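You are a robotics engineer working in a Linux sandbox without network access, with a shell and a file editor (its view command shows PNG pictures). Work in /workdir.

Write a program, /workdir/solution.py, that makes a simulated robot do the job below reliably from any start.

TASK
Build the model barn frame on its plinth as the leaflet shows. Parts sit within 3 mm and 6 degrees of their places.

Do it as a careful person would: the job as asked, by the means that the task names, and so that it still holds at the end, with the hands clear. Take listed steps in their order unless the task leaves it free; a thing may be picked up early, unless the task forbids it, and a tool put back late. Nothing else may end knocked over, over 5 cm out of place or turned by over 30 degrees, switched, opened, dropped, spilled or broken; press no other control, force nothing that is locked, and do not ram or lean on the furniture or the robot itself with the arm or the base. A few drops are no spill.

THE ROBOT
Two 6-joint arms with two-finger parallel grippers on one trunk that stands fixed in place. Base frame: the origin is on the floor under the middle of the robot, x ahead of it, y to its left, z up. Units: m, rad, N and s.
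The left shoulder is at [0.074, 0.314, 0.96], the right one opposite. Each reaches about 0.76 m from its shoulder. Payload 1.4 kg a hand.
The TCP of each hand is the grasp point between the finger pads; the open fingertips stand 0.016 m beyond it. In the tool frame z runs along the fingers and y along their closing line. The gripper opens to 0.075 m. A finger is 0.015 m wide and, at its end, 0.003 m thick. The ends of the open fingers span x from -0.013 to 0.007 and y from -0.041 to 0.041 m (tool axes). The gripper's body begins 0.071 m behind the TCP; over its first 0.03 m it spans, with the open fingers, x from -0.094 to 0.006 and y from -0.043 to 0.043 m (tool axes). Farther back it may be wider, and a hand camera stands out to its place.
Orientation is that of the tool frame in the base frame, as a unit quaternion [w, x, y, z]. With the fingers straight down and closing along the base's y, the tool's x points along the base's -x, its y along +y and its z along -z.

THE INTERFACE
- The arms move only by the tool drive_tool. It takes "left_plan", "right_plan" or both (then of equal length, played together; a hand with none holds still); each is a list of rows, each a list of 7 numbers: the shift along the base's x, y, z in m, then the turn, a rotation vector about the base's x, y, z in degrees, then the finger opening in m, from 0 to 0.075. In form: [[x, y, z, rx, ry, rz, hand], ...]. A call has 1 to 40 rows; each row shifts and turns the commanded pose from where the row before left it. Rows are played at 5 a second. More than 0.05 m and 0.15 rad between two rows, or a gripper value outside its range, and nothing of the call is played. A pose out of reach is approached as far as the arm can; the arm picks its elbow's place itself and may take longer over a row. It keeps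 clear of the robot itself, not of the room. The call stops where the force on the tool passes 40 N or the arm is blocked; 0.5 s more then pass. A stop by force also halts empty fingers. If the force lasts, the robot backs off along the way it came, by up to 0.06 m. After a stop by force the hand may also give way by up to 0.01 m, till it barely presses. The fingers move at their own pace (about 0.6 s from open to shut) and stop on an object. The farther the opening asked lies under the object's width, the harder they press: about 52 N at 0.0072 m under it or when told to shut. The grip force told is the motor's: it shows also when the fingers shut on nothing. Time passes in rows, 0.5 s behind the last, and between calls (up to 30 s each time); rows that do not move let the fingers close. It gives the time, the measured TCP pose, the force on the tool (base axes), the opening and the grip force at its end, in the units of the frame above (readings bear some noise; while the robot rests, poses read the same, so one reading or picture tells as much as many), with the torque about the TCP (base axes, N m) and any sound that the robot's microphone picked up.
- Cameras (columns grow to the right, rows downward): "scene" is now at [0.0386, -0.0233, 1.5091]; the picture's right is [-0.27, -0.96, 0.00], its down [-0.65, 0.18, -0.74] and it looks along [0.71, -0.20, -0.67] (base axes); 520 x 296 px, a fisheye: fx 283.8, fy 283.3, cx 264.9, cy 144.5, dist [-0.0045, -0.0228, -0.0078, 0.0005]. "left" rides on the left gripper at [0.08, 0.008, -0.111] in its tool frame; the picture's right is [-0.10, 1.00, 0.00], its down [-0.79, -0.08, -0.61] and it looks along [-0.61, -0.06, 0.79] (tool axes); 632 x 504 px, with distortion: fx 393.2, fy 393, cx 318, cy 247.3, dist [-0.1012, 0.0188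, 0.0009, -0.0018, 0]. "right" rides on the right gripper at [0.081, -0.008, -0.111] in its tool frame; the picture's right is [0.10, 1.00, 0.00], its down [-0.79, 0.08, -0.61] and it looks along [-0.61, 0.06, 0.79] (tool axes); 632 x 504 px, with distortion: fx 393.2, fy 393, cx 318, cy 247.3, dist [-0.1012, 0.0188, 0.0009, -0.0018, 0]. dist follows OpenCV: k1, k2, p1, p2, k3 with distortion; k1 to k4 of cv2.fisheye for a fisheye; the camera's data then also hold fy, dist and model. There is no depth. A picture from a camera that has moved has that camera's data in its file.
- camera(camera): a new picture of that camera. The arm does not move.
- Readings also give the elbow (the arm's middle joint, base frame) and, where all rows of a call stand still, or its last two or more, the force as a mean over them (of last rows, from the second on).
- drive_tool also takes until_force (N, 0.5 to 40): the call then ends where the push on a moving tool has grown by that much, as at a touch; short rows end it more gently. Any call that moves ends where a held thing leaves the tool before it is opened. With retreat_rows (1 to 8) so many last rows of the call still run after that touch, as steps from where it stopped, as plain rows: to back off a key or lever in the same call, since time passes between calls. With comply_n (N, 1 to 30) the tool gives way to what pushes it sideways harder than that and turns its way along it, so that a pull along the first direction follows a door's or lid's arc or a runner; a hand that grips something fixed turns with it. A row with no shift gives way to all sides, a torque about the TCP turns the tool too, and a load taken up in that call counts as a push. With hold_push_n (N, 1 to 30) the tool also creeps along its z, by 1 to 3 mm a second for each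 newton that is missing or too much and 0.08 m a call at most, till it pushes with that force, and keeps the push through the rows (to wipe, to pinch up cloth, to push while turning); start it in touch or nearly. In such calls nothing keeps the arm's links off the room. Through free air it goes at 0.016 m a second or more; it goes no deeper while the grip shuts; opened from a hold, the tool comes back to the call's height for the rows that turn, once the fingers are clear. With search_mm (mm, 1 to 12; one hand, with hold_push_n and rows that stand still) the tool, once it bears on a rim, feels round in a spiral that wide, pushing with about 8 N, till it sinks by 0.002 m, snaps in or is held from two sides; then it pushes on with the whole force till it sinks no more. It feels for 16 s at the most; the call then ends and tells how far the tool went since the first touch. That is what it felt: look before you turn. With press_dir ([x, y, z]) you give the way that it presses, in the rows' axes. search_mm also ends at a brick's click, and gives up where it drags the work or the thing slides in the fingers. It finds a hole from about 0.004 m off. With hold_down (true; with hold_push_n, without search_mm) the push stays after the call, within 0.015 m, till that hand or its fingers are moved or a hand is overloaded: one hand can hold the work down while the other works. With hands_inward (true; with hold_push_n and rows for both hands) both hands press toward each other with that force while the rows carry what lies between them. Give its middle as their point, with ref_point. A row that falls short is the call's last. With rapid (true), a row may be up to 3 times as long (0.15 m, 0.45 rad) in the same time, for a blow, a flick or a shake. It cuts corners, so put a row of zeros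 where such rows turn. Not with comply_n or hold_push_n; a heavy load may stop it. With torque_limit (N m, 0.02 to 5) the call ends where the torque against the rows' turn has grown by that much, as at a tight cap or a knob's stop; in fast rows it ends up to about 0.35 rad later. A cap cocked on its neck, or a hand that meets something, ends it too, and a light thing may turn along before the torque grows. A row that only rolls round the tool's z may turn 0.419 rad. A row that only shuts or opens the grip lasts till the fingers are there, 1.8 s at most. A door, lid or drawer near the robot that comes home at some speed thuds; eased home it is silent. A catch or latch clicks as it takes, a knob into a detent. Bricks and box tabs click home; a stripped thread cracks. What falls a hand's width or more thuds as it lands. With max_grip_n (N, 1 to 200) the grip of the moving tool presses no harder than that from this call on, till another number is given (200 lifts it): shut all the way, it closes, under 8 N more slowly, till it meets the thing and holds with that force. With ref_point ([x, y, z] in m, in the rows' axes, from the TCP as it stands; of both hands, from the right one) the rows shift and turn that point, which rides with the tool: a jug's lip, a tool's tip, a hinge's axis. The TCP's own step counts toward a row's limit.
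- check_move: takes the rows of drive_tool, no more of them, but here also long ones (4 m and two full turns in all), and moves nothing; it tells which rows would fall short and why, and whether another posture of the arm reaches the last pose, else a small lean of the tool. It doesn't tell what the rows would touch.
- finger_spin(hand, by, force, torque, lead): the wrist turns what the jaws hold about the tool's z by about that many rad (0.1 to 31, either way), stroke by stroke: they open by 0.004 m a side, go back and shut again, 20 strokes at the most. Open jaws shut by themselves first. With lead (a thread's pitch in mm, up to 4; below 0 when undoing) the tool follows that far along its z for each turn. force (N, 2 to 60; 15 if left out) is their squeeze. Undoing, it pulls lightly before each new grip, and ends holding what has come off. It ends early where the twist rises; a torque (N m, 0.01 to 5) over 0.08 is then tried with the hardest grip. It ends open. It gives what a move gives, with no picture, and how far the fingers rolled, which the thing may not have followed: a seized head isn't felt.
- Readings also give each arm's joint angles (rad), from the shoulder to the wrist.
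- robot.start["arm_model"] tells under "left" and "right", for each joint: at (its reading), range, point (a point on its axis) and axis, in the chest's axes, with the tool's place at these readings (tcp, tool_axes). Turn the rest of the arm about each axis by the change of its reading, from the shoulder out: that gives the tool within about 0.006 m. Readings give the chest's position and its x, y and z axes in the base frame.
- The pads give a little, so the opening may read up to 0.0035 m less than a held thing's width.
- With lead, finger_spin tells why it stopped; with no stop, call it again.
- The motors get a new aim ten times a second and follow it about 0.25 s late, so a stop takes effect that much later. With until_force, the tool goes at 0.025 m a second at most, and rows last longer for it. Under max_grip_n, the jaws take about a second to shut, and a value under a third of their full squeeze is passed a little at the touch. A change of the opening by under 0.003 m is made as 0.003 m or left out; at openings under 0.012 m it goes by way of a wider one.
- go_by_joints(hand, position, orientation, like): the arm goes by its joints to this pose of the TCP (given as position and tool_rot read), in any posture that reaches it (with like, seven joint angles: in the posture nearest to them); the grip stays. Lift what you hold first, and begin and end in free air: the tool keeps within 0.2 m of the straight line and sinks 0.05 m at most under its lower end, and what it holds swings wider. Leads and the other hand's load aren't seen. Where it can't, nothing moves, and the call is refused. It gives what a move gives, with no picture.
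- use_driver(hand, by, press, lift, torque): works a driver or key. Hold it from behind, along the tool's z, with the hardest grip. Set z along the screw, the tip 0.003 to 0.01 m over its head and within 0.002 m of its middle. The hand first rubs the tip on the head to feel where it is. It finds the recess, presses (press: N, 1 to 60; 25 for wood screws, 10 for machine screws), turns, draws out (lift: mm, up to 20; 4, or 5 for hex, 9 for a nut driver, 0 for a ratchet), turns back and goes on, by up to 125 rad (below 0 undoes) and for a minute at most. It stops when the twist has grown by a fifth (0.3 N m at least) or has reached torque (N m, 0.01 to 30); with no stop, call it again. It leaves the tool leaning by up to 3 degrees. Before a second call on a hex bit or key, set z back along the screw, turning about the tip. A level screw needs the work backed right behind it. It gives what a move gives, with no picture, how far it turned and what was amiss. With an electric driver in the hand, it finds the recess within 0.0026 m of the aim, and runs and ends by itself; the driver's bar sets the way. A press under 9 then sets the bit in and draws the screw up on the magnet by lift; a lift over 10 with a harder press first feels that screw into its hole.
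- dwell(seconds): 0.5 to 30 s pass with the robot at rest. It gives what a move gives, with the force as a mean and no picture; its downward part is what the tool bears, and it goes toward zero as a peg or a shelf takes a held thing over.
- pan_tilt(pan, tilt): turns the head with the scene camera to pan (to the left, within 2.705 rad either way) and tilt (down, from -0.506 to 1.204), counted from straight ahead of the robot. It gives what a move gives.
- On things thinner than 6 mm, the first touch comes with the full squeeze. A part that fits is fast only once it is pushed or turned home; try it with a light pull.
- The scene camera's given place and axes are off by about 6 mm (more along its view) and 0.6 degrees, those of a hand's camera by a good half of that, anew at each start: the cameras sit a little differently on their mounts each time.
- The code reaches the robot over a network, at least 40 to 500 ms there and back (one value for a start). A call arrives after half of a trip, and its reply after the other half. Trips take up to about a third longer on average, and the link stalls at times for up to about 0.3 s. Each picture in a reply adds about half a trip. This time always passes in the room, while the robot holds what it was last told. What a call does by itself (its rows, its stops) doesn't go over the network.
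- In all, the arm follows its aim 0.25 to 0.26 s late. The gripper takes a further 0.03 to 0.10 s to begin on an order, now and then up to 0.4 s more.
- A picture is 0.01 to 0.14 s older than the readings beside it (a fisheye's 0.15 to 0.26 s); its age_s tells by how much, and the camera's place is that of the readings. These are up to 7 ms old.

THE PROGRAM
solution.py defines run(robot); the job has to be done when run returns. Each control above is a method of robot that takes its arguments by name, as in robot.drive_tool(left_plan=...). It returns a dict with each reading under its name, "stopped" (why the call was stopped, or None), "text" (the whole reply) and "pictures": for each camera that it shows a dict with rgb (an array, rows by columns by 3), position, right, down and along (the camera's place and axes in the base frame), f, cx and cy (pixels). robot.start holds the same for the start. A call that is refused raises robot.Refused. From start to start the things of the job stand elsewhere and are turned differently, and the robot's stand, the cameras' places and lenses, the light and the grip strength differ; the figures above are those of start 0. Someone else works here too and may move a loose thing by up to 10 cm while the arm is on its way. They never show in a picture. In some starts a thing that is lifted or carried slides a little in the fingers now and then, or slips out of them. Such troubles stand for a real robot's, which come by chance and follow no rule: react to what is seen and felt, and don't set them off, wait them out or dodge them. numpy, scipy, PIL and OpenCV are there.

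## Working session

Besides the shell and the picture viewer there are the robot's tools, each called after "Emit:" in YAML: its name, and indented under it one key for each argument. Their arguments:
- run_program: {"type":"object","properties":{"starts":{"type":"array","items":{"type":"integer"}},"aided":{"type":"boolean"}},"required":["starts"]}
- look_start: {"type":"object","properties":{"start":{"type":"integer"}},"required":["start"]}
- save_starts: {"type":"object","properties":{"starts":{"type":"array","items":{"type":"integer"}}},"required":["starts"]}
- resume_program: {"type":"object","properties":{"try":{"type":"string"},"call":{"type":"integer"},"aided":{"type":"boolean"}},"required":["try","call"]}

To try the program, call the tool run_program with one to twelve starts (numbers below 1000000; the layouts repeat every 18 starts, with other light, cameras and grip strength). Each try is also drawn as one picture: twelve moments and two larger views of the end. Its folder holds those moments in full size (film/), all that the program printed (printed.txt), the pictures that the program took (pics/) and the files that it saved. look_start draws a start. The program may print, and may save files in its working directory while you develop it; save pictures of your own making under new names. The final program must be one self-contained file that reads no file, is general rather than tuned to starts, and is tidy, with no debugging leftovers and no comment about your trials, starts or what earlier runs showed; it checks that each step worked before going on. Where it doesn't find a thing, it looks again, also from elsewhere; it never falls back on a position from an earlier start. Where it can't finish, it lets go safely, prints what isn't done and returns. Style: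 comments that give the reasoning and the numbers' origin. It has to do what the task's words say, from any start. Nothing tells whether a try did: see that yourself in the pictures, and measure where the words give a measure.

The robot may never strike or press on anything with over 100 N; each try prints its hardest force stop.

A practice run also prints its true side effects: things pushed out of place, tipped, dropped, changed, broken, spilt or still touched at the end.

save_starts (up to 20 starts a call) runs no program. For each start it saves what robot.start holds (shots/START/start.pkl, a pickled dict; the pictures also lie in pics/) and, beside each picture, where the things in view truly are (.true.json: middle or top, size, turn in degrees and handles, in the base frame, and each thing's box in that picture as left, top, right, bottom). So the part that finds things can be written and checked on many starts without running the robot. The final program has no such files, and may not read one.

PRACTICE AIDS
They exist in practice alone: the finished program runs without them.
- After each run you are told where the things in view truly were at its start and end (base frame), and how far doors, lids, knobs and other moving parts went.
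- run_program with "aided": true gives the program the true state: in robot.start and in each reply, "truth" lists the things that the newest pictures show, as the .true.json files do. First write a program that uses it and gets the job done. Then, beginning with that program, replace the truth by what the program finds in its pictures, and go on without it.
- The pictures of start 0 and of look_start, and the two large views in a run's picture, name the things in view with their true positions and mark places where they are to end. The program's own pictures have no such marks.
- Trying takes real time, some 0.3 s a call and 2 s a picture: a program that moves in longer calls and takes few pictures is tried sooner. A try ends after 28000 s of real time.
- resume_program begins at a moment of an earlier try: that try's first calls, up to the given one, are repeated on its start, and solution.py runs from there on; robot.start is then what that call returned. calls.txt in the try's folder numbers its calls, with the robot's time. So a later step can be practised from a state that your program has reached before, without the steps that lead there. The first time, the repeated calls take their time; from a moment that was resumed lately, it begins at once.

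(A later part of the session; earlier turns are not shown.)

```bash
cd /workdir; cat prog/j_job.py
```

```text
# ---------------------------------------------------------------------------------------------------- the job

Seat = collections.namedtuple("Seat", "kind step place")
# One pick and put: the part's twin to take, the body to leave it on and its pose there, and the fingers' opening for
# taking and for leaving it.
Leg = collections.namedtuple("Leg", "cost part arm grip twin base place taking leaving")

# The leaflet's steps, as poses on the plinth (x, y, z in mm, quarter turns). The heights add up from the sockets' floor.
SEATS = [Seat(kind, step, shift(x * MM, y * MM, z * MM) @ turn(Z, quarter * np.pi / 2))
         for step, (kind, spots, z, quarter) in enumerate([
             ("post", SOCKETS, 14, 0), ("plate", [(0, -48), (0, 48)], 110, 0), ("truss", [(-96, 0), (0, 0), (96, 0)], 120, 1),
             ("purlin", [(0, -38), (0, 38)], 154, 0), ("ridge", [(0, 0)], 180, 0), ("lantern", [(0, 0)], 193, 0)])
         for x, y in spots]
# How far a part sinks from its first possible touch to its seat (mm).
DEPTH = {"post": 16, "plate": 19, "truss": 9, "purlin": 9, "ridge": 9, "lantern": 9}
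# Pegs, sockets and slots centre the other parts, but nothing locates these two lengthwise. Of the 3 mm allowed, 1 is
# kept for the pictures' error, and the ridge leaves another 0.6 for the play of the lantern that it carries.
# Laying a beam anew under finished work is worth its risk only a little farther off.
SLIDING, CREPT = {"purlin": 2 * MM, "ridge": 1.4 * MM}, 2.3 * MM
LEG_COST = 10
SLAB = Shape([(block(240, 140, 0, 14), STONE)], spacing=8 * MM)


class Job(Scene):
    def __init__(self, robot):
        super().__init__(robot)
        self.tries, self.layings = collections.Counter(), collections.Counter()
        # The base of a leg that ends in the other hand.
        self.air = Body(self.world, "air", None, np.eye(4), spread(0, 0))

    # ---- planning

    def efforts(self, kind, poses, grips=None):
        """The efforts of holding a part at each pose: an array by pose, arm, grip and twin."""
        grips = grips or GRIPS[kind]
        tools = np.asarray(poses)[:, None, None] @ twins(kind) @ np.array([grip.T for grip in grips])[:, None]
        return np.stack([self.effort(arm, tools) for arm in self.arms], 1) + [[grip.cost] for grip in grips]

    def room(self, arm, part, grip, T):
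        """The widest useful opening with which the hand gets down round the part at T, or 0 if there is none."""
        obstacles = self.obstacles(part) + [(part.shape, T)]
        for opening in grip.width + np.array([16, 11, 7]) * MM:
            if all(clearance(arm.solids(raised(T @ grip.T, z), opening), obstacles, 1.5 * MM) >= 1.5 * MM
                   for z in (0, 0.015, 0.03)):
                return opening
        return 0

    def stops(self, part):
        """Some 300 poses within reach in which the part may be set down: on the table or a board, where it is flat for
        12 mm round."""
        relief, poses = Relief(self.table, [body for body in self.things + self.scenery[1:] if body is not part]), []
        for axis, angle in RESTS[part.kind]:
            rest = turn(axis, angle * DEG)
            outline = carry(rest, part.shape.outline)
            low, high = outline.min(0), outline.max(0)
            ground = box(*(np.arange(low[k] - 0.012, high[k] + 0.014, 0.004) for k in (X, Y)), (0,))
            for x, y, yaw in RNG.uniform((0.2, -0.62, 0), (0.65, 0.62, 2 * np.pi), (2500, 3)):
                T = shift(x, y) @ turn(Z, yaw)
                heights = relief.heights[tuple(relief.cells(carry(T, ground)).T)]
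                if np.ptp(heights) < 1 * MM and heights[0] < 0.01 and self.inset(carry(self.table.T @ T, ground)).min() > 0.01:
                    poses.append(self.table.T @ shift(z=heights[0] - low[Z]) @ T @ rest)
        # The nearer to a shoulder, the further a hand can turn the part there.
        return sorted(poses, key=lambda T: norm((np.abs(T[:3, 3]) - shoulder(1))[:2]) * RNG.uniform(1, 1.5))[:300]

    def plan(self, part, base, goals, stops=()):
        """The first leg of the cheapest chain of grips that takes the part to one of the goals on the base, if need be by
        way of stops, where it is set down and taken anew. None if there is no such chain."""
        poses, grips, turns, openings = [part.pose(), *stops, *goals], grips_for(part), twins(part.kind), {}
        if part.parent in self.arms:
            grips = grips + [Grip(inv(part.T), part.parent.width, 0)]
        table = self.efforts(part.kind, poses, grips).reshape(len(poses), -1, len(turns))
        if part.parent in self.arms:
            present = 0, (self.arms.index(part.parent) + 1) * len(grips) - 1, 0
            table[0], table[present], openings[present] = np.inf, 0, 0
        while True:
            # Costs to go, for ever more legs. Room for the hand is costly to check, so only the best chain's is.
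            best, togo = table.min(2), [np.r_[np.full(len(stops) + 1, np.inf), np.zeros(len(goals))]]
            for _ in range(4):
                togo.append(LEG_COST + (best + (best + togo[-1][:, None]).min(0)).min(1))
            del togo[np.argmin([costs[0] for costs in togo]) + 1:]
            if togo[-1][0] == np.inf:
                return None
            chain, here = [], 0
            for rest in togo[-2::-1]:
                there, hold = np.unravel_index((best[here] + best + rest[:, None]).argmin(), best.shape)
                chain += [(k, hold, table[k, hold].argmin()) for k in (here, there)]
                here = there
            unchecked = [link for link in chain if link not in openings]
            for k, hold, twin in unchecked:
                arm, grip = self.arms[hold // len(grips)], grips[hold % len(grips)]
                opening = openings[k, hold, twin] = self.room(arm, part, grip, poses[k] @ turns[twin])
                table[k, hold, twin] += 0.3 * (16 - (opening - grip.width) / MM) if opening else np.inf
            if not unchecked:
                (_, hold, take), (k, _, leave) = chain[:2]
                base = base if len(chain) == 2 else self.table
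                return Leg(togo[-1][0], part, self.arms[hold // len(grips)], grips[hold % len(grips)], turns[take],
                           base, inv(base.pose()) @ poses[k] @ turns[leave], openings[chain[0]], openings[chain[1]])

    def meeting_poses(self, beam, count):
        """Poses between the arms in which a rolled beam is half a quarter turn nearer to upright."""
        return np.array([shift(*RNG.uniform((0.25, -0.25, 0.85), (0.55, 0.25, 1.1))) @ turn(Z, RNG.uniform(0, 2 * np.pi))
                         @ turn(X, RNG.choice([-1, 1]) * (roll_of(beam) - 0.5) * np.pi / 2) for _ in range(count)])

    def meeting(self, giver):
        """Where the giver is to hold out its beam, and the leg by which the other hand takes it from there."""
        beam, taker = giver.held, self.partner(giver)
        poses, grips, turns = self.meeting_poses(beam, 3000), BEAM_GRIPS[beam.kind][roll_of(beam) - 1], twins(beam.kind)
        # Should the beam fall, it had better be low and well inside the table's rim.
        giving = self.effort(giver, poses @ inv(beam.T)) + 10 * poses[:, Z, 3] + 5 * (self.inset(poses[:, :3, 3]) < 0.1)
        poses, giving = poses[giving < np.inf], giving[giving < np.inf]
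        seats = [self.plinth.pose() @ seat.place for seat in self.open_seats() if seat.kind == beam.kind]
        efforts = self.efforts(beam.kind, [*poses, *seats], grips)[:, self.arms.index(taker)]
        costs = efforts[:len(poses)] + giving[:, None, None] + efforts[len(poses):].min((0, 2), initial=14)[:, None]
        # The fingers keep 55 mm apart along the beam, and the hands 15 mm from one another and from all else.
        apart = np.array([(turns @ grip.T)[:, X, 3] for grip in grips]) - inv(beam.T)[X, 3]
        costs[:, np.abs(apart) < 0.055] = np.inf
        for k, index, turned in cheapest(costs)[:400]:
            grip, opening = grips[index], grips[index].width + 20 * MM
            offer, T = poses[k] @ inv(beam.T), poses[k] @ turns[turned] @ grip.T
            hands = [giver.solids(offer, giver.width + 20 * MM), taker.solids(T, opening)]
            if clearance(*hands, 0.015) >= 0.015 <= clearance(sum(hands, [(beam.shape, poses[k])]), self.obstacles(beam), 0.015):
                return offer, Leg(costs[k, index, turned], beam, taker, grip, turns[turned], None, None, opening, opening)
        raise Setback(f"the hands cannot meet at the {beam.kind}")

    # ---- the plinth

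    def plinth_cost(self, poses):
        """How hard the parts are to place with the plinth at each of the poses; 14 stands for a regrip."""
        total = 0
        for kind, _, place in self.open_seats():
            taking = self.efforts(kind, [part.pose() for part in self.parts if part.kind == kind]).min(3)
            placing = self.efforts(kind, poses @ place).min(3)
            direct = np.minimum((taking + placing[:, None]).min((2, 3)), 14).mean(1)
            total = total + (direct + np.minimum(placing.min((1, 2)), 30) / 2) * (0.3 if kind == "post" else 1)
        return total

    def drag_plan(self):
        """The arms reach the roof only on a plinth that stands near, between the boards. Returns the leg that drags
        it there, or None if it stands well enough."""
        plinth, here = self.plinth, self.plinth.pose()
        others = [(body.shape, body.pose()) for body in self.things + self.scenery[1:] if not body.within(plinth)]
        boards = [(body.shape, body.pose()) for body in (self.rack, self.tray)]
        middle = (self.rack.middle() + self.tray.middle())[Y] / 2
        poses = [shift(x, middle + y, here[Z, 3]) @ turn(Z, heading(here) + a * DEG) for x in np.arange(0.32, 0.53, 0.015)
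                 for y in np.arange(-0.09, 0.091, 0.015) for a in np.arange(-90, 90, 7.5)]
        poses = [T for T in poses if self.inset(carry(T, SLAB.outline)).min() > 0.008
                 and clearance([(SLAB, T)], boards, 0.015) >= 0.015]
        steps = np.array([offset(here, T) for T in [here] + poses])
        cost = self.plinth_cost(np.array([here] + poses)) + 10 * norm(steps[:, :3], axis=1) + 2 * abs(steps[:, 5])
        cost[1:] += 5
        # On its way it keeps 5 mm from everything, or at least does not come closer than it is.
        gaps = [clearance([(SLAB, here)], [other], 6 * MM) - 1 * MM for other in others]
        for k in np.argsort(cost)[:(cost < cost[0]).sum()]:
            way = [nudged(here, steps[k] * f) for f in np.linspace(0, 1, 10)]
            if all(gap < -1 * MM or clearance([(SLAB, T) for T in way], [other], gap) >= gap for other, gap in zip(others, gaps)):
                holds = self.efforts("plinth", way[::3]).max(0)
                for side, index, turned in cheapest(holds):
                    arm, grip, twin = self.arms[side], GRIPS["plinth"][index], twins("plinth")[turned]
                    opening = min(self.room(arm, plinth, grip, T @ twin) for T in way[::3])
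                    if opening:
                        return Leg(cost[k], plinth, arm, grip, twin, self.table, inv(self.table.pose()) @ way[-1], opening, opening)
        return None

    def drag(self, leg):
        """The plinth weighs about as much as a hand may lift, so it slides, gripped by a middle socket."""
        arm, plinth = leg.arm, self.plinth
        self.reach(leg)
        self.close(leg, 60)
        held = inv(arm.pose()) @ plinth.pose()
        try:
            arm.haul(self.table.pose() @ leg.place @ inv(held))
        finally:
            T = inv(self.table.pose()) @ arm.pose() @ held
            plinth.attach(self.table, shift(*T[:2, 3]) @ turn(Z, heading(T)), spread((4, 4, 0), (0, 0, 2)))
        arm.grip(leg.leaving)
        arm.line(self.above(arm, arm.pose(), 0.05))
        self.watch(arm, plinth)

    # ---- handling

    def above(self, arm, T, wanted):
        """T, raised by as much of the wanted height as the arm reaches."""
        for z in np.linspace(wanted, 0, 8):
            if arm.solve(raised(T, z))[1] > 0.04:
                break
        return raised(T, z)

    def reach(self, leg):
        """Bring the open fingers round the part: first 6 mm over its top, until the picture shows them in line."""
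        arm, part = leg.arm, leg.part
        planned = part.pose() @ leg.twin @ leg.grip.T
        self.attempt = arm, planned

        def tool():
            T = part.pose() @ leg.twin @ leg.grip.T
            if norm(offset(planned, T) * [1, 1, 1, 0.1, 0.1, 0.1]) > 0.025:
                raise Setback(f"the {part.kind} lies otherwise than it seemed")
            return T

        top = carry(part.pose(), part.shape.outline)[:, Z].max()
        rise = np.clip(top + 6 * MM - carry(planned, [0, 0, 0.018])[Z], 0.012, 0.06)
        arm.opening = leg.taking
        self.travel(arm, self.above(arm, planned, rise + 0.04))
        self.watch(arm, part)
        for attempt in range(3):
            for _ in range(3):
                arm.creep(self.above(arm, tool(), rise))
                self.watch(arm, part)
                if norm(offset(arm.pose(), self.above(arm, tool(), rise))[:2]) < 2 * MM:
                    break
            arm.line(tool())
            self.watch(arm, part)
            miss = offset(arm.pose(), tool())
            if max(norm(miss[:2]) - 1 * MM, abs(miss[Z])) < (2.6 + 0.7 * attempt) * MM:
                return
            arm.line(self.above(arm, tool(), rise))
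        raise Setback(f"the fingers did not get round the {part.kind}")

    def close(self, leg, force):
        leg.arm.grip(0, force)
        if abs(leg.arm.width - leg.grip.width) > 4 * MM:
            leg.part.misses = 2
            raise Setback(f"the grip missed the {leg.part.kind}")

    def pick(self, leg):
        arm, part, giver = leg.arm, leg.part, self.partner(leg.arm)
        self.reach(leg)
        self.close(leg, 40)
        # The fingers centre the part and square it to their faces.
        ideal = inv(leg.grip.T)
        step = offset(ideal, inv(arm.pose()) @ part.pose() @ leg.twin)
        part.attach(arm, nudged(ideal, step * [1, 0, 1, 0, 1, 0]), spread((0.7, 0.2, 0.7), (1, 0.7, 0.7)), PINCH)
        arm.held = part
        if giver.held:
            giver.held = None
            giver.grip(giver.width + 20 * MM)
            giver.line(self.above(giver, giver.pose(), 0.05))
        else:
            arm.line(self.above(arm, arm.pose(), 0.035))
        self.watch(arm, part)

    def hand_over(self, giver):
        """One hand cannot right a beam that has rolled over, for it would have to lie flat on the table. So the other
        takes it in the air, a quarter turn further round, while each leans by 45 degrees."""
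        offer, leg = self.meeting(giver)
        self.attempt = giver, offer
        self.travel(giver, offer)
        self.watch(giver, leg.part)
        self.pick(leg)

    def pressed_pose(self, arm, base):
        """The held part's pose on the base while the hand presses it down. A few newtons make the frame lean by up to
        5 mm and the arm's gears change sides; all that springs back, so nothing else is kept of this picture."""
        before = self.world.save()
        self.roof.loosen(spread((3, 3, 0.3), (0, 0, 0.7)))
        for post in self.parts:
            post.loosen(spread(0, (1.5, 1.5, 0)) * (post.parent is self.plinth))
        arm.loosen(np.r_[np.full(6, 0.3 * DEG), np.zeros(18)])
        arm.held.loosen(spread((0.5, 0.1, 0.5), (1, 1, 0.5)), PINCH)
        self.look(arm)
        T = inv(base.pose()) @ arm.held.pose()
        self.world.restore(before)
        return T

    def put(self, leg):
        """Set the held part down on the base: hover until the picture shows it in line, lower it, and let go only
        when the picture shows it home."""
        arm, part, base, place = leg.arm, leg.part, leg.base, leg.place
        seating, corners = base is not self.table, box(*zip(part.shape.low, part.shape.high))
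        feet = corners[np.argsort(carry(place, corners)[:, Z])[:4]]
        hover, bias = ((DEPTH[part.kind] + 6) if seating else 15) * MM, np.zeros(3)
        lengthwise, watched = place[:3, X] * (seating and part.kind in SLIDING), (part, self.plinth) * seating
        self.attempt = arm, base.pose() @ place @ inv(part.T)

        def tool(z, aside=0):
            return base.pose() @ shift(*(bias + aside)[:2], z) @ place @ inv(part.T)

        def error(T):
            return carry(T, feet) - carry(place, feet)

        def lower():
            # The soft arm presses with about 1 N for each mm of extra aim, and its height scatters by 2 mm.
            # The picture tells a held part's height to 2 mm, while a part that is caught stands high by its whole depth.
            aside = 0
            for depth, slack in ((4, 1.5), (7, min(0.35 * DEPTH[part.kind], 4.5))):
                arm.line(tool(-depth * MM, aside), 0.01, free=False)
                T = self.pressed_pose(arm, base)
                # No corner can lie below its seat, so that much of a seeming tilt is the picture's error.
                heights = error(T)[:, Z]
                if max(heights.mean(), heights.max() + min(heights.min(), 0) - 1.5 * MM) < slack * MM:
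                    return T, True
                aside = -error(T).mean(0)
            return T, False

        self.travel(arm, self.above(arm, tool(hover), 0.03))
        self.watch(arm, *watched)
        for attempt in range(5):
            for _ in range(4 if seating else 1):
                arm.creep(tool(hover))
                self.watch(arm, *watched)
                if norm((error(inv(base.pose()) @ part.pose()) - bias)[:, :2], axis=1).max() < 1.1 * MM:
                    break
            T, home = lower()
            along = error(T).mean(0) @ lengthwise
            if not seating or (home and abs(along) < (1 + 0.2 * attempt) * MM):
                break
            bias -= 0.5 * home * along * lengthwise
            arm.line(tool(hover))
        else:
            raise Setback(f"the {part.kind} does not go home")

        # Let go, it settles into its seat, and keeps only the offsets that the seat leaves free.
        step = np.r_[along * lengthwise, 0, 0, 0] if seating else offset(place, T) * [1, 1, 0, 0, 0, 1]
        arm.grip(leg.leaving)
        arm.held = None
        self.layings[part] += seating
        part.attach(base, nudged(place, step), spread((0.7, 0.7, 0.5), 0.7) * (1 if seating else 2))
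        arm.line(self.above(arm, arm.pose(), 0.055))
        self.watch(arm, part)
        if lengthwise.any():
            self.gauge([arm.camera.pose()[:3, 3]])

    def gauge(self, seen):
        """Look at the roof twice, and on until the ends of all its beams have been seen: the hand that lays a beam
        sees it end-on, and may have shifted the others."""
        beams = [part for part in self.parts if part.kind in SLIDING and part.parent is self.roof and not part.lost]
        while len(seen) < (5 if beams else 2):
            self.inspect(self.plinth.middle() + [0, 0, 0.14], seen)
            beams = [beam for beam in beams if beam.fit.ends < 6 or beam.fit.share < FAIR_SHARE]

    def recover(self, setback):
        """Note a part that has gone, open a hand that holds none, and get clear upward."""
        print("Setback:", setback)
        attempt, self.attempt = self.attempt, None
        self.failures += [attempt] * bool(attempt)
        for arm in self.arms:
            part = arm.held
            if part and (arm.width < 4 * MM or arm.opening):
                part.attach(self.table, shift(*carry(inv(self.table.pose()), part.middle())[:2]), spread(0, 0))
                arm.held, part.lost = None, True
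            with contextlib.suppress(Setback):
                if not arm.held and arm.opening == 0:
                    arm.grip(arm.width + 14 * MM)
                if attempt and attempt[0] is arm:
                    arm.line(self.above(arm, arm.pose(), 0.04))

    # ---- the order of work

    def occupant(self, seat, covered):
        """The part that sits in a seat, well within the task's 3 mm and 6 degrees. Once later steps cover it, it cannot
        be far off, whatever the pictures make of it, except that a beam may still creep lengthwise when the roof is
        pressed. The limit for that widens each time the beam is laid, so that this comes to an end."""
        for part in self.parts:
            if part.kind == seat.kind and not part.lost and part.parent not in self.arms:
                limit = (CREPT if covered else SLIDING[part.kind]) if part.kind in SLIDING else np.inf
                for T in self.plinth.pose() @ seat.place @ twins(part.kind):
                    apart = (part.middle() - carry(T, part.shape.middle)) @ T[:3, :3]
                    share = max(norm(apart) / (3 * MM), norm(offset(T, part.pose())[3:]) / (6 * DEG))
                    if share < (2 if covered else 0.9) and abs(apart[X]) < limit + 0.3 * MM * (self.layings[part] - 1):
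                        return part
        return None

    def occupants(self):
        """Seat by seat. The lantern counts only on a ridge that does, for it has to come off if that is laid anew."""
        found, top = [], 0
        for seat in SEATS[::-1]:
            found.insert(0, self.occupant(seat, seat.step < top))
            top = max(top, seat.step * bool(found[0]))
        return found[:-1] + [found[-2] and found[-1]]

    def open_seats(self):
        return [seat for seat, part in zip(SEATS, self.occupants()) if not part]

    def confirm(self):
        """Make sure of all that pictures have missed: the boards first, since what stands on them goes with them.
        Deep in the frame's shadow pictures may miss a part that is proved by what it bears."""
        for body in sorted(self.things, key=lambda body: body in self.parts):
            steps = {part: seat.step for seat, part in zip(SEATS, self.occupants()) if part}
            proved = any(step > steps.get(body, np.inf) and not part.misses for part, step in steps.items())
            if (body.lost or body.misses >= 2) and not proved and body.parent not in self.arms:
                self.verify(body)

    def next_leg(self):
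        """The leg to go next, or None when all seats are filled."""
        placed, seats = self.occupants(), self.open_seats()
        self.seated = [part for part in placed if part and part.kind not in SLIDING]
        if not seats:
            return None
        loose = [part for part in self.parts if part not in placed]
        kind = seats[0].kind
        # Far seats first, so that the camera need not look past what is built.
        near = shoulder(1 if kind in ("post", "truss") else -1)
        base, places = self.plinth if kind == "post" else self.roof, [seat.place for seat in seats if seat.kind == kind]
        if kind == "lantern":
            base, places = placed[-2], [inv(SEATS[-2].place) @ SEATS[-1].place]
        goals = sorted((base.pose() @ place for place in places), key=lambda T: -norm((T[:3, 3] - near)[:2]))

        # What is in a hand comes first, then what lies astray on the plinth, from the top down.
        def astray(part):
            return (np.abs(carry(inv(self.plinth.pose()) @ part.pose(), part.shape.outline))[:, :2] < SLAB.high[:2]).all(1).any()

        urgent = [arm.held for arm in self.arms if arm.held] or sorted(filter(astray, loose), key=lambda p: -p.middle()[Z])[:1]
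        choice = [part for part in urgent or loose if part.kind == kind and not (urgent and part.misses)]
        for stopping in (False, True):
            for targets in [goals] if urgent else [[goal] for goal in goals]:
                legs = [self.plan(part, self.air, self.meeting_poses(part, 300)) if roll_of(part) else
                        self.plan(part, base, targets, self.stops(part) if stopping or self.tries[part] > 1 else ())
                        for part in choice]
                legs = [leg for leg in legs if leg]
                if legs:
                    return min(legs, key=lambda leg: leg.cost + 20 * norm((leg.part.middle() - shoulder(leg.arm.side))[:2]))
        return self.way_out((urgent or choice)[0], loose, bool(urgent))

    def way_out(self, part, loose, urgent):
        """For a part that cannot be brought to a seat. If a hand gets at it, it is set aside where that is urgent, and
        else the plinth is moved nearer. If none does, its neighbours are cleared away. Failing all that, it may have
        settled since it was seen, and is searched for afresh."""
        leg, held = self.plan(part, self.table, self.stops(part)), part.parent in self.arms
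        if leg and not urgent:
            leg = self.drag_plan()
        elif not held:
            gaps = {other: clearance([(part.shape, part.pose())], [(other.shape, other.pose())], 0.06) for other in loose}
            for other in sorted(loose, key=gaps.get):
                if not leg and other is not part and gaps[other] < 0.06:
                    leg = self.plan(other, self.table, [T for T in self.stops(other) if norm(T[:3, 3] - part.middle()) > 0.2])
        if not leg:
            part.lost = not held
            raise Setback(f"no hand can bring the {part.kind} to its place")
        return leg

    def advance(self):
        """Do the next thing that is needed. Returns whether there was any."""
        self.attempt = None
        if not any(arm.held for arm in self.arms):
            self.confirm()
        leg = self.drag_plan() if self.tries[self.plinth] < 3 and set(self.tries) <= {self.plinth} else None
        leg = leg or self.next_leg()
        if leg:
            self.tries[leg.part] += 1
            if leg.part is self.plinth:
                self.drag(leg)
            else:
                if not leg.arm.held:
                    self.pick(leg)
                if leg.base is self.air:
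                    self.hand_over(leg.arm)
                else:
                    self.put(leg)
        return bool(leg)

    def orient(self):
        """The head sees the whole table at a tilt of 1.05 rad; if that picture misleads, others are tried."""
        for tilt in (1.05, 0.95, 1.15):
            try:
                self.survey(tilt)
                return self.confirm()
            except Setback as setback:
                self.recover(setback)
        raise Setback("the parts cannot all be found")

    def build(self):
        self.orient()
        setbacks, checked = 0, False
        # 15 legs would do; the limits only end a job that gets nowhere.
        while setbacks < 20 and sum(self.tries.values()) < 60:
            try:
                if self.advance():
                    checked = False
                elif checked:
                    return
                else:
                    self.gauge([])
                    checked = True
            except Setback as setback:
                setbacks += 1
                self.recover(setback)
        raise Setback("too much has gone wrong")

    def withdraw(self):
        """Set down what a hand still holds, and take the hands away."""
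        for arm in sorted(self.arms, key=lambda arm: arm.parked):
            for _ in range(3):
                try:
                    leg = arm.held and self.plan(arm.held, self.table, self.stops(arm.held))
                    if leg:
                        self.put(leg)
                    self.park(arm)
                    break
                except Setback as setback:
                    self.recover(setback)


def run(robot):
    job = Job(robot)
    try:
        job.build()
        print("The frame is built.")
    except (Setback, robot.Refused) as reason:
        missing = collections.Counter(seat.kind for seat in (job.open_seats() if job.parts else SEATS))
        print(f"Not finished: {reason}. Not in place:", ", ".join(f"{count} x {kind}" for kind, count in missing.items()))
    job.withdraw()
```

```bash
cd /workdir; cat prog/g_scene.py
```

```text
# -------------------------------------------------------------------------------------------------- the scene

TABLE_HEIGHT = 0.74
# Where a thing is modelled rightly, 60 to 90 % of its edge points are found in a picture, and under half only in the
# deepest shadow. Fewer than 60 points tell too little.
FAIR_SHARE, POOR_SHARE, ENOUGH_POINTS = 0.5, 0.35, 60
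# From farther than this a pixel is over a millimetre, and a beam cannot be told from its neighbour or its shadow.
CLOSE_UP = 0.42
# Turns that change only a detail of a part: the way the lantern's saddle runs, the side of a beam's notch, or the end
# of a post that has the peg. Pictures vote on these, about ten votes each, until the lead is SURE.
LOOKALIKE = {"lantern": turn(Z, np.pi / 2), **{kind: shift(z=height * MM) @ turn(X, np.pi)
                                               for kind, height in (("purlin", 16), ("ridge", 22), ("post", 96))}}
SURE = 40


class Scene:
    """What is known of the things on the table, and the looking that keeps it true."""

    def __init__(self, robot):
        self.robot, self.world = robot, World()
        self.arms = [Arm(self.world, robot, name) for name in ("left", "right")]
        self.table = Body(self.world, "table", None, shift(z=TABLE_HEIGHT), spread(0, 0),
                          table_shape([(x, y) for x in (200, 2000) for y in (-800, 800)]))
        self.head = Body(self.world, "camera", None, np.eye(4), spread(0, 0))
        # Things are matched to the pictures, the scenery only hides them, and the bounds only have to be avoided.
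        # Seated parts are held by pegs or sockets, and cannot shift a little.
        self.things, self.parts, self.seated, self.scenery = [], [], [], [self.table]
        self.bounds = [Body(self.world, "stand", None, np.eye(4), spread(0, 0))]
        # The arm and tool pose being tried, and those that have led to setbacks.
        self.attempt, self.failures = None, []

    # ---- moving

    def obstacles(self, but=None):
        return [(body.shape, body.pose()) for body in self.scenery + self.things + self.bounds if body is not but]

    def inset(self, points):
        """How far points lie inside the table's rim."""
        sides = self.table.shape.planes[0][np.abs(self.table.shape.planes[0][:, 2]) < 0.5]
        return -(carry(inv(self.table.pose()), points) @ sides[:, :3].T + sides[:, 3]).max(-1)

    def partner(self, arm):
        return self.arms[arm is self.arms[0]]

    def drive(self, arm, posture):
        other = self.partner(arm)
        obstacles = self.obstacles(arm.held) + other.solids(other.pose(), other.width, other.load())
        arm.move(route(arm, posture, obstacles, arm.load()), 0.1)

    def park(self, arm):
        if not arm.parked:
            self.drive(arm, PARKED[arm.side])
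            arm.parked = True

    def travel(self, arm, T):
        """Only one arm at a time works over the table, unless the other is holding a part out to it."""
        if arm.held or not self.partner(arm).held:
            self.park(self.partner(arm))
        arm.parked = False
        self.drive(arm, arm.joints(T))

    def effort(self, arm, tools):
        """How awkward tool poses are, with the 35 mm above them that the approach needs. It is infinite out of reach,
        and where the hand leans so far that its camera would meet the table. What has failed before counts more."""
        q, margin = arm.solve(tools)
        margin = np.minimum(margin, arm.solve(shift(z=0.035) @ tools)[1] + 0.03)
        lean = np.arccos(np.clip(-tools[..., 2, 2], -1, 1))
        fine = (margin > 0.07) & (lean < 62 * DEG) & ((tools @ arm.camera.T)[..., 2, 3] > TABLE_HEIGHT + 0.04)
        # With the elbow bent by less than 0.6 rad, the tool's scatter grows from 2 mm to 6.
        stretch = (0.6 / np.maximum(q[..., 2] - ELBOW_BEND, 0.3)) ** 4
        effort = np.where(fine, 0.1 / np.maximum(margin, 0.07) + stretch + (lean / (35 * DEG)) ** 2, np.inf)
        for culprit, T in self.failures:
            if culprit is arm:
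                effort = effort + 6 * (norm((tools - T) * [1, 1, 1, 15], axis=(-2, -1)) < 0.4)
        return effort

    # ---- seeing

    def in_view(self):
        """The things whose edges are matched, and those that only hide them."""
        hands = [body for arm in self.arms for body in (arm, *arm.fingers)]
        return [body for body in self.things if not body.lost], self.scenery + hands

    def clues(self, view):
        return Clues(view, self.table, sum(self.in_view(), []))

    def overview(self):
        for arm in self.arms:
            self.park(arm)
        return View(self.robot.camera(camera="scene")["pictures"]["scene"], self.head)

    def look(self, arm):
        """Take a picture with a hand and fit the scene to it. What fits badly gets the chance to have moved."""
        view = View(self.robot.camera(camera=arm.name)["pictures"][arm.name], arm.camera)
        things, others = self.in_view()
        bodies, others = things + arm.fingers, [body for body in others if body not in arm.fingers]
        before = self.world.save()
        fits = self.world.observe(view, bodies, others)
        plain = self.world.save()
        poor = [body for body in things if fits[body].count >= ENOUGH_POINTS and fits[body].share < FAIR_SHARE
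                and body not in self.seated and norm(body.middle() - arm.camera.pose()[:3, 3]) < CLOSE_UP]
        movers = [body for body in poor if not any(body.parent.within(other) for other in poor)]
        while movers:
            self.world.restore(before)
            for body in movers:
                self.unsettle(body, fits[body])
            refits = self.world.observe(view, bodies, others)
            moved = [body for body in movers
                     if refits[body].share > max(FAIR_SHARE, fits[body].share + 0.12) and self.supported(body)]
            if moved == movers:
                fits = refits
                break
            self.world.restore(plain)
            movers = moved
        for body in things:
            body.fit = fits[body]
            if fits[body].count >= ENOUGH_POINTS:
                share = fits[body].share
                body.misses = body.misses + 1 if share < POOR_SHARE else body.misses * (share < 0.45)
                if body.kind in LOOKALIKE and not body.misses and body.votes < SURE:
                    self.check_detail(body, view)
        return view

    def supported(self, body):
        """Whether a part neither floats nor lies deep in the table or a board, as it does when fitted to its shadow."""
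        def gap(others):
            return clearance([(body.shape, body.pose())], [(other.shape, other.pose()) for other in others], DEEP)

        others = [other for other in self.things + [self.table] if other is not body]
        ground = [other for other in others if other not in self.parts and not other.lost]
        return body not in self.parts or body.parent in self.arms or (gap(others) < DEEP and gap(ground) > -DEEP)

    def watch(self, arm, *bodies):
        """Look, and insist that the bodies are where they are thought to be."""
        for _ in range(2):
            self.look(arm)
            missed = [body.kind for body in bodies if body.misses]
            if not missed:
                return
        raise Setback(f"the {missed[0]} is not where it was")

    def unsettle(self, body, fit):
        """A held part slides down the fingers' faces and turns between them, a beam whose sides still fit can only
        have slid lengthwise, and a board moves only along the table."""
        if body.parent in self.arms:
            up = body.parent.pose()[Z, :3]
            body.loosen(spread((0.7, 0.3, 3), (1.5, 7, 1.5)) * min(1 + body.misses, 3), PINCH @ turn(Y, np.arctan2(up[X], up[Z])))
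        elif fit.sides >= FAIR_SHARE:
            body.loosen(spread((12, 0.3, 0.3), 0.1), body.T)
        elif body in self.parts:
            # It may have tilted by as much as lifts its far end by 3 mm.
            tilt = 3 * MM / body.shape.radius / DEG
            body.loosen(spread((5, 5, 3), (tilt, tilt, 4)))
        else:
            body.loosen(spread((10, 10, 0), (0, 0, 4)))

    def check_detail(self, part, view):
        """The edges round the part's middle, or those of a post's peg, vote between its pose and the one that looks alike."""
        others = [body for body in sum(self.in_view(), []) if body is not part]
        alike = part.T @ LOOKALIKE[part.kind]
        for part.T, sign in ((alike, -1), (part.T, 1)):
            edges = Edges(view, [part], others)
            telling = edges.local[:, Z] > 97 * MM if part.kind == "post" else np.abs(edges.local[:, X]) < 16 * MM
            part.votes += sign * (edges.measure(0.8)[1] - 0.4) @ telling
        if part.votes < 0:
            part.T, part.votes = alike, -part.votes

    def inspect(self, point, seen, arms=None):
        """Look at a point from the easiest direction that is not yet among those seen: from 0.27 m, or from farther
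        if things are in the way."""
        # The fingers hide the picture's middle, so the point is put 22 degrees off their line.
        sight, options = np.array([-np.sin(22 * DEG), 0, np.cos(22 * DEG)]), []
        turns = np.array([shift(*point) @ turn(Z, swing * DEG) @ turn(Y, -pitch * DEG) @ FINGERS_DOWN
                          for swing in range(-120, 121, 20) for pitch in range(-10, 51, 10)])
        for arm, extra in itertools.product(arms or self.arms, (0, 0.05, 0.1)):
            tools = turns @ shift(*-(arm.camera.T[:3, 3] + (0.27 + extra) * sight))
            alike = sum(np.exp(-(norm((tools @ arm.camera.T)[:, :3, 3] - eye, axis=1) / 0.12) ** 2) for eye in seen)
            costs = self.effort(arm, tools) + 5 * alike + 0.5 * arm.parked + 100 * extra
            options += [(cost, arm, T) for cost, T in zip(costs, tools) if cost < np.inf]
        for _, arm, T in sorted(options, key=lambda option: option[0]):
            if clearance(arm.solids(T, WIDE_OPEN), self.obstacles(), 0.03) >= 0.03:
                arm.opening, self.attempt = WIDE_OPEN, (arm, T)
                self.travel(arm, T)
                seen.append(arm.camera.pose()[:3, 3])
                return self.look(arm)
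        raise Setback("no hand can look there")

    # ---- finding

    def family(self, body):
        return [body] + [other for other in self.things if other is not body and other.within(body)]

    def guess(self, body, clues, near, radius, upright=False):
        """Put the body where the clues point. Returns the best few poses on the table."""
        below = [other for other in self.things + self.scenery[1:]
                 if body in self.parts and not other.lost and not other.within(body)]
        poses = find(self.family(body), clues, Relief(self.table, below), carry(inv(self.table.pose()), near), radius,
                     upright or body not in self.parts, len(clues) > 1 and body in self.parts)
        body.attach(self.table, poses[0], spread((3, 3, 0), (0, 0, 1.5)))
        return poses

    def survey(self, tilt):
        """Find everything in the head's picture, the large things first, and then let the hands make sure of it."""
        self.robot.pan_tilt(pan=0.0, tilt=tilt)
        view = self.overview()
        self.things, self.parts, self.scenery = [], [], [self.table]
        self.head.attach(None, view.told_pose, spread(0, 0))
        self.table.attach(None, shift(z=TABLE_HEIGHT), spread(0, 0))
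        corners = mat_corners(view, TABLE_HEIGHT)
        back, centre = corners[:, 0] > corners[:, 0].mean(), np.r_[corners.mean(0) * MM, TABLE_HEIGHT]
        depth = unit(corners[back].mean(0) - corners[~back].mean(0))
        self.bounds[1:] = [Body(self.world, "walls", self.table, np.eye(4), spread(0, 0), walls_shape(corners))]

        def discover(kind, load=()):
            board, clues = Body(self.world, kind, self.table, np.eye(4), spread(0, 0)), self.clues(view)
            parts = [Body(self.world, name, board, T, spread((0.8, 0.8, 0.1), (0.1, 0.1, 0.6))) for name, T in load]
            self.things += [board] + parts
            self.parts += parts
            self.guess(board, [clues], centre, 1)
            return board

        # Beyond 0.78 m no hand reaches the table, and the things that lie there would only mislead.
        self.table.shape = table_shape(corners + np.outer(back * (780 - corners[:, 0]), depth))
        # The leaflet faces the robot from behind the work, and its outline is the plainest in the picture.
        leaflet = Body(self.world, "leaflet", self.table, np.eye(4), spread(0, 0))
        self.adopt(leaflet, view, [shift(x, centre[Y]) for x in np.arange(0.45, 0.85, 0.03)], (8, 16))
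        if not self.adopt(leaflet, view, [leaflet.T], (1, 4)):
            raise Setback("the leaflet cannot be found")
        self.scenery.append(leaflet)
        self.bounds.append(Body(self.world, "leaflet", leaflet, np.eye(4), spread(0, 0), leaflet_shape(margin=10)))
        # The tray is square: only the edges of the beams, most of which lie in their rows, tell which way round it is.
        self.tray = discover("tray", [(kind, shift(0, y * MM, 17 * MM)) for kind, y in ROWS])
        self.adopt(self.tray, view, [self.tray.T @ turn(Z, k * np.pi / 2) for k in range(4)], (3,))
        beams = self.parts[:]
        self.plinth = discover("plinth")
        # The posts have play in their sockets, so all that they carry shifts together.
        self.roof = Body(self.world, "roof", self.plinth, np.eye(4), spread((0.4, 0.4, 0), (0, 0, 0.1)))
        self.rack = discover("rack", [("post", shift(x * MM, y * MM, 8 * MM)) for x, y in HOLDERS]
                             + [("truss", shift(x * MM, 0, 8 * MM) @ turn(Z, np.pi / 2)) for x in RAILS])
        fits = self.world.observe(view, *self.in_view())
        for part in self.parts:
            part.lost, part.votes = part in beams and fits[part].share < POOR_SHARE, SURE
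        for beam in beams:
            if beam.lost:
                self.guess(beam, [self.clues(view)], self.tray.middle(), 0.12, upright=True)
                beam.lost = False
        self.world.observe(view, *self.in_view())

        # The head's own error (6 mm and 0.6 degrees) shifts the whole table, and distorts it a little. The beams look
        # too much alike to be matched one by one, so they and their tray form a group that is shifted as a whole.
        self.head.loosen(spread(7, 0.6))
        self.table.loosen(spread((12, 12, 2), (0, 0, 1)), shift(*centre))
        group = Body(self.world, "group", self.table, self.tray.T, spread(0, 0))
        self.tray.attach(group, np.eye(4), spread(0, 0))
        for body in (group, self.tray, self.plinth, self.rack):
            body.loosen(spread((4, 4, 0), (0, 0, 1)))
        for beam in beams:
            beam.attach(group, inv(group.pose()) @ beam.pose(), spread((3, 3, 1.5), (1.5, 0.7, 1.5)))
            beam.misses, beam.votes = 2, 5
        # The grey lantern on the grey tray is too faint for the head, so it is left to be searched for.
        lantern = Body(self.world, "lantern", group, shift(y=-0.09), spread(0, 0))
        lantern.lost = True
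        self.things.append(lantern)
        self.parts.append(lantern)
        for arm in self.arms:
            board = min((self.rack, self.tray), key=lambda body: norm(body.middle() - shoulder(arm.side)))
            self.inspect(board.middle(), [], [arm])
        self.inspect(self.plinth.middle(), [])

    def verify(self, body):
        """Look right at a thing that pictures have missed, and search for it if it is not there."""
        seen, body.misses = [], 0
        for _ in range(0 if body.lost else 2):
            self.inspect(body.middle(), seen)
            if not body.misses:
                return
        self.search(body)

    def search(self, body):
        """Look with the head and a hand, guess from all pictures so far, look at the guess from a new side, and so
        on, until the edges in two pictures in a row agree with the guess."""
        near, seen, family = body.middle(), [], self.family(body)
        for member in family:
            member.lost = True
        view = self.overview()
        self.world.observe(view, *self.in_view())
        clues = [self.clues(view)]
        if body not in self.parts:
            self.guess(body, clues, near, 0.1)
        for attempt in range(7):
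            view = self.inspect(body.middle(), seen)
            if not body.lost and not body.misses:
                return
            for member in family:
                member.lost = True
            clues.append(self.clues(view))
            if self.adopt(body, view, self.guess(body, clues, near, 0.1 + 0.04 * attempt)):
                for member in family:
                    member.lost, member.misses = False, 1
        for member in family:
            member.lost = True
        # The job needs no better place of a board than the last guess; what lay on it is searched for by itself.
        if body in (self.tray, self.rack):
            self.things.remove(body)
            self.scenery.append(body)
            body.lost = False
        raise Setback(f"the {body.kind} cannot be found")

    def adopt(self, body, view, poses, scales=(1,)):
        """Keep that one of the poses which, once fitted, matches the view's edges best. Tells whether it is any good."""
        family = self.family(body)
        others = [other for other in sum(self.in_view(), []) if other not in family]
        sigma = spread(2.5, np.clip(0.2 / body.shape.radius, 2, 6)) * ([1] * 6 if body in self.parts else [1, 1, 0, 0, 0, 1])
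        before, trials = self.world.save(), []
        for T, scale in itertools.product(poses, scales):
            body.attach(body.parent, T, np.minimum(sigma * scale, 0.25), shift(*carry(T, body.shape.middle)))
            fits = self.world.observe(view, family, others)
            trials.append((sum(fit.count * (fit.share - POOR_SHARE) for fit in fits.values()), fits[body], self.world.save()))
            self.world.restore(before)
        _, fit, fitted = max(trials, key=lambda trial: trial[0])
        good = fit.count >= ENOUGH_POINTS and fit.share > 0.45
        if good:
            self.world.restore(fitted)
            body.votes = 0
        return good
```

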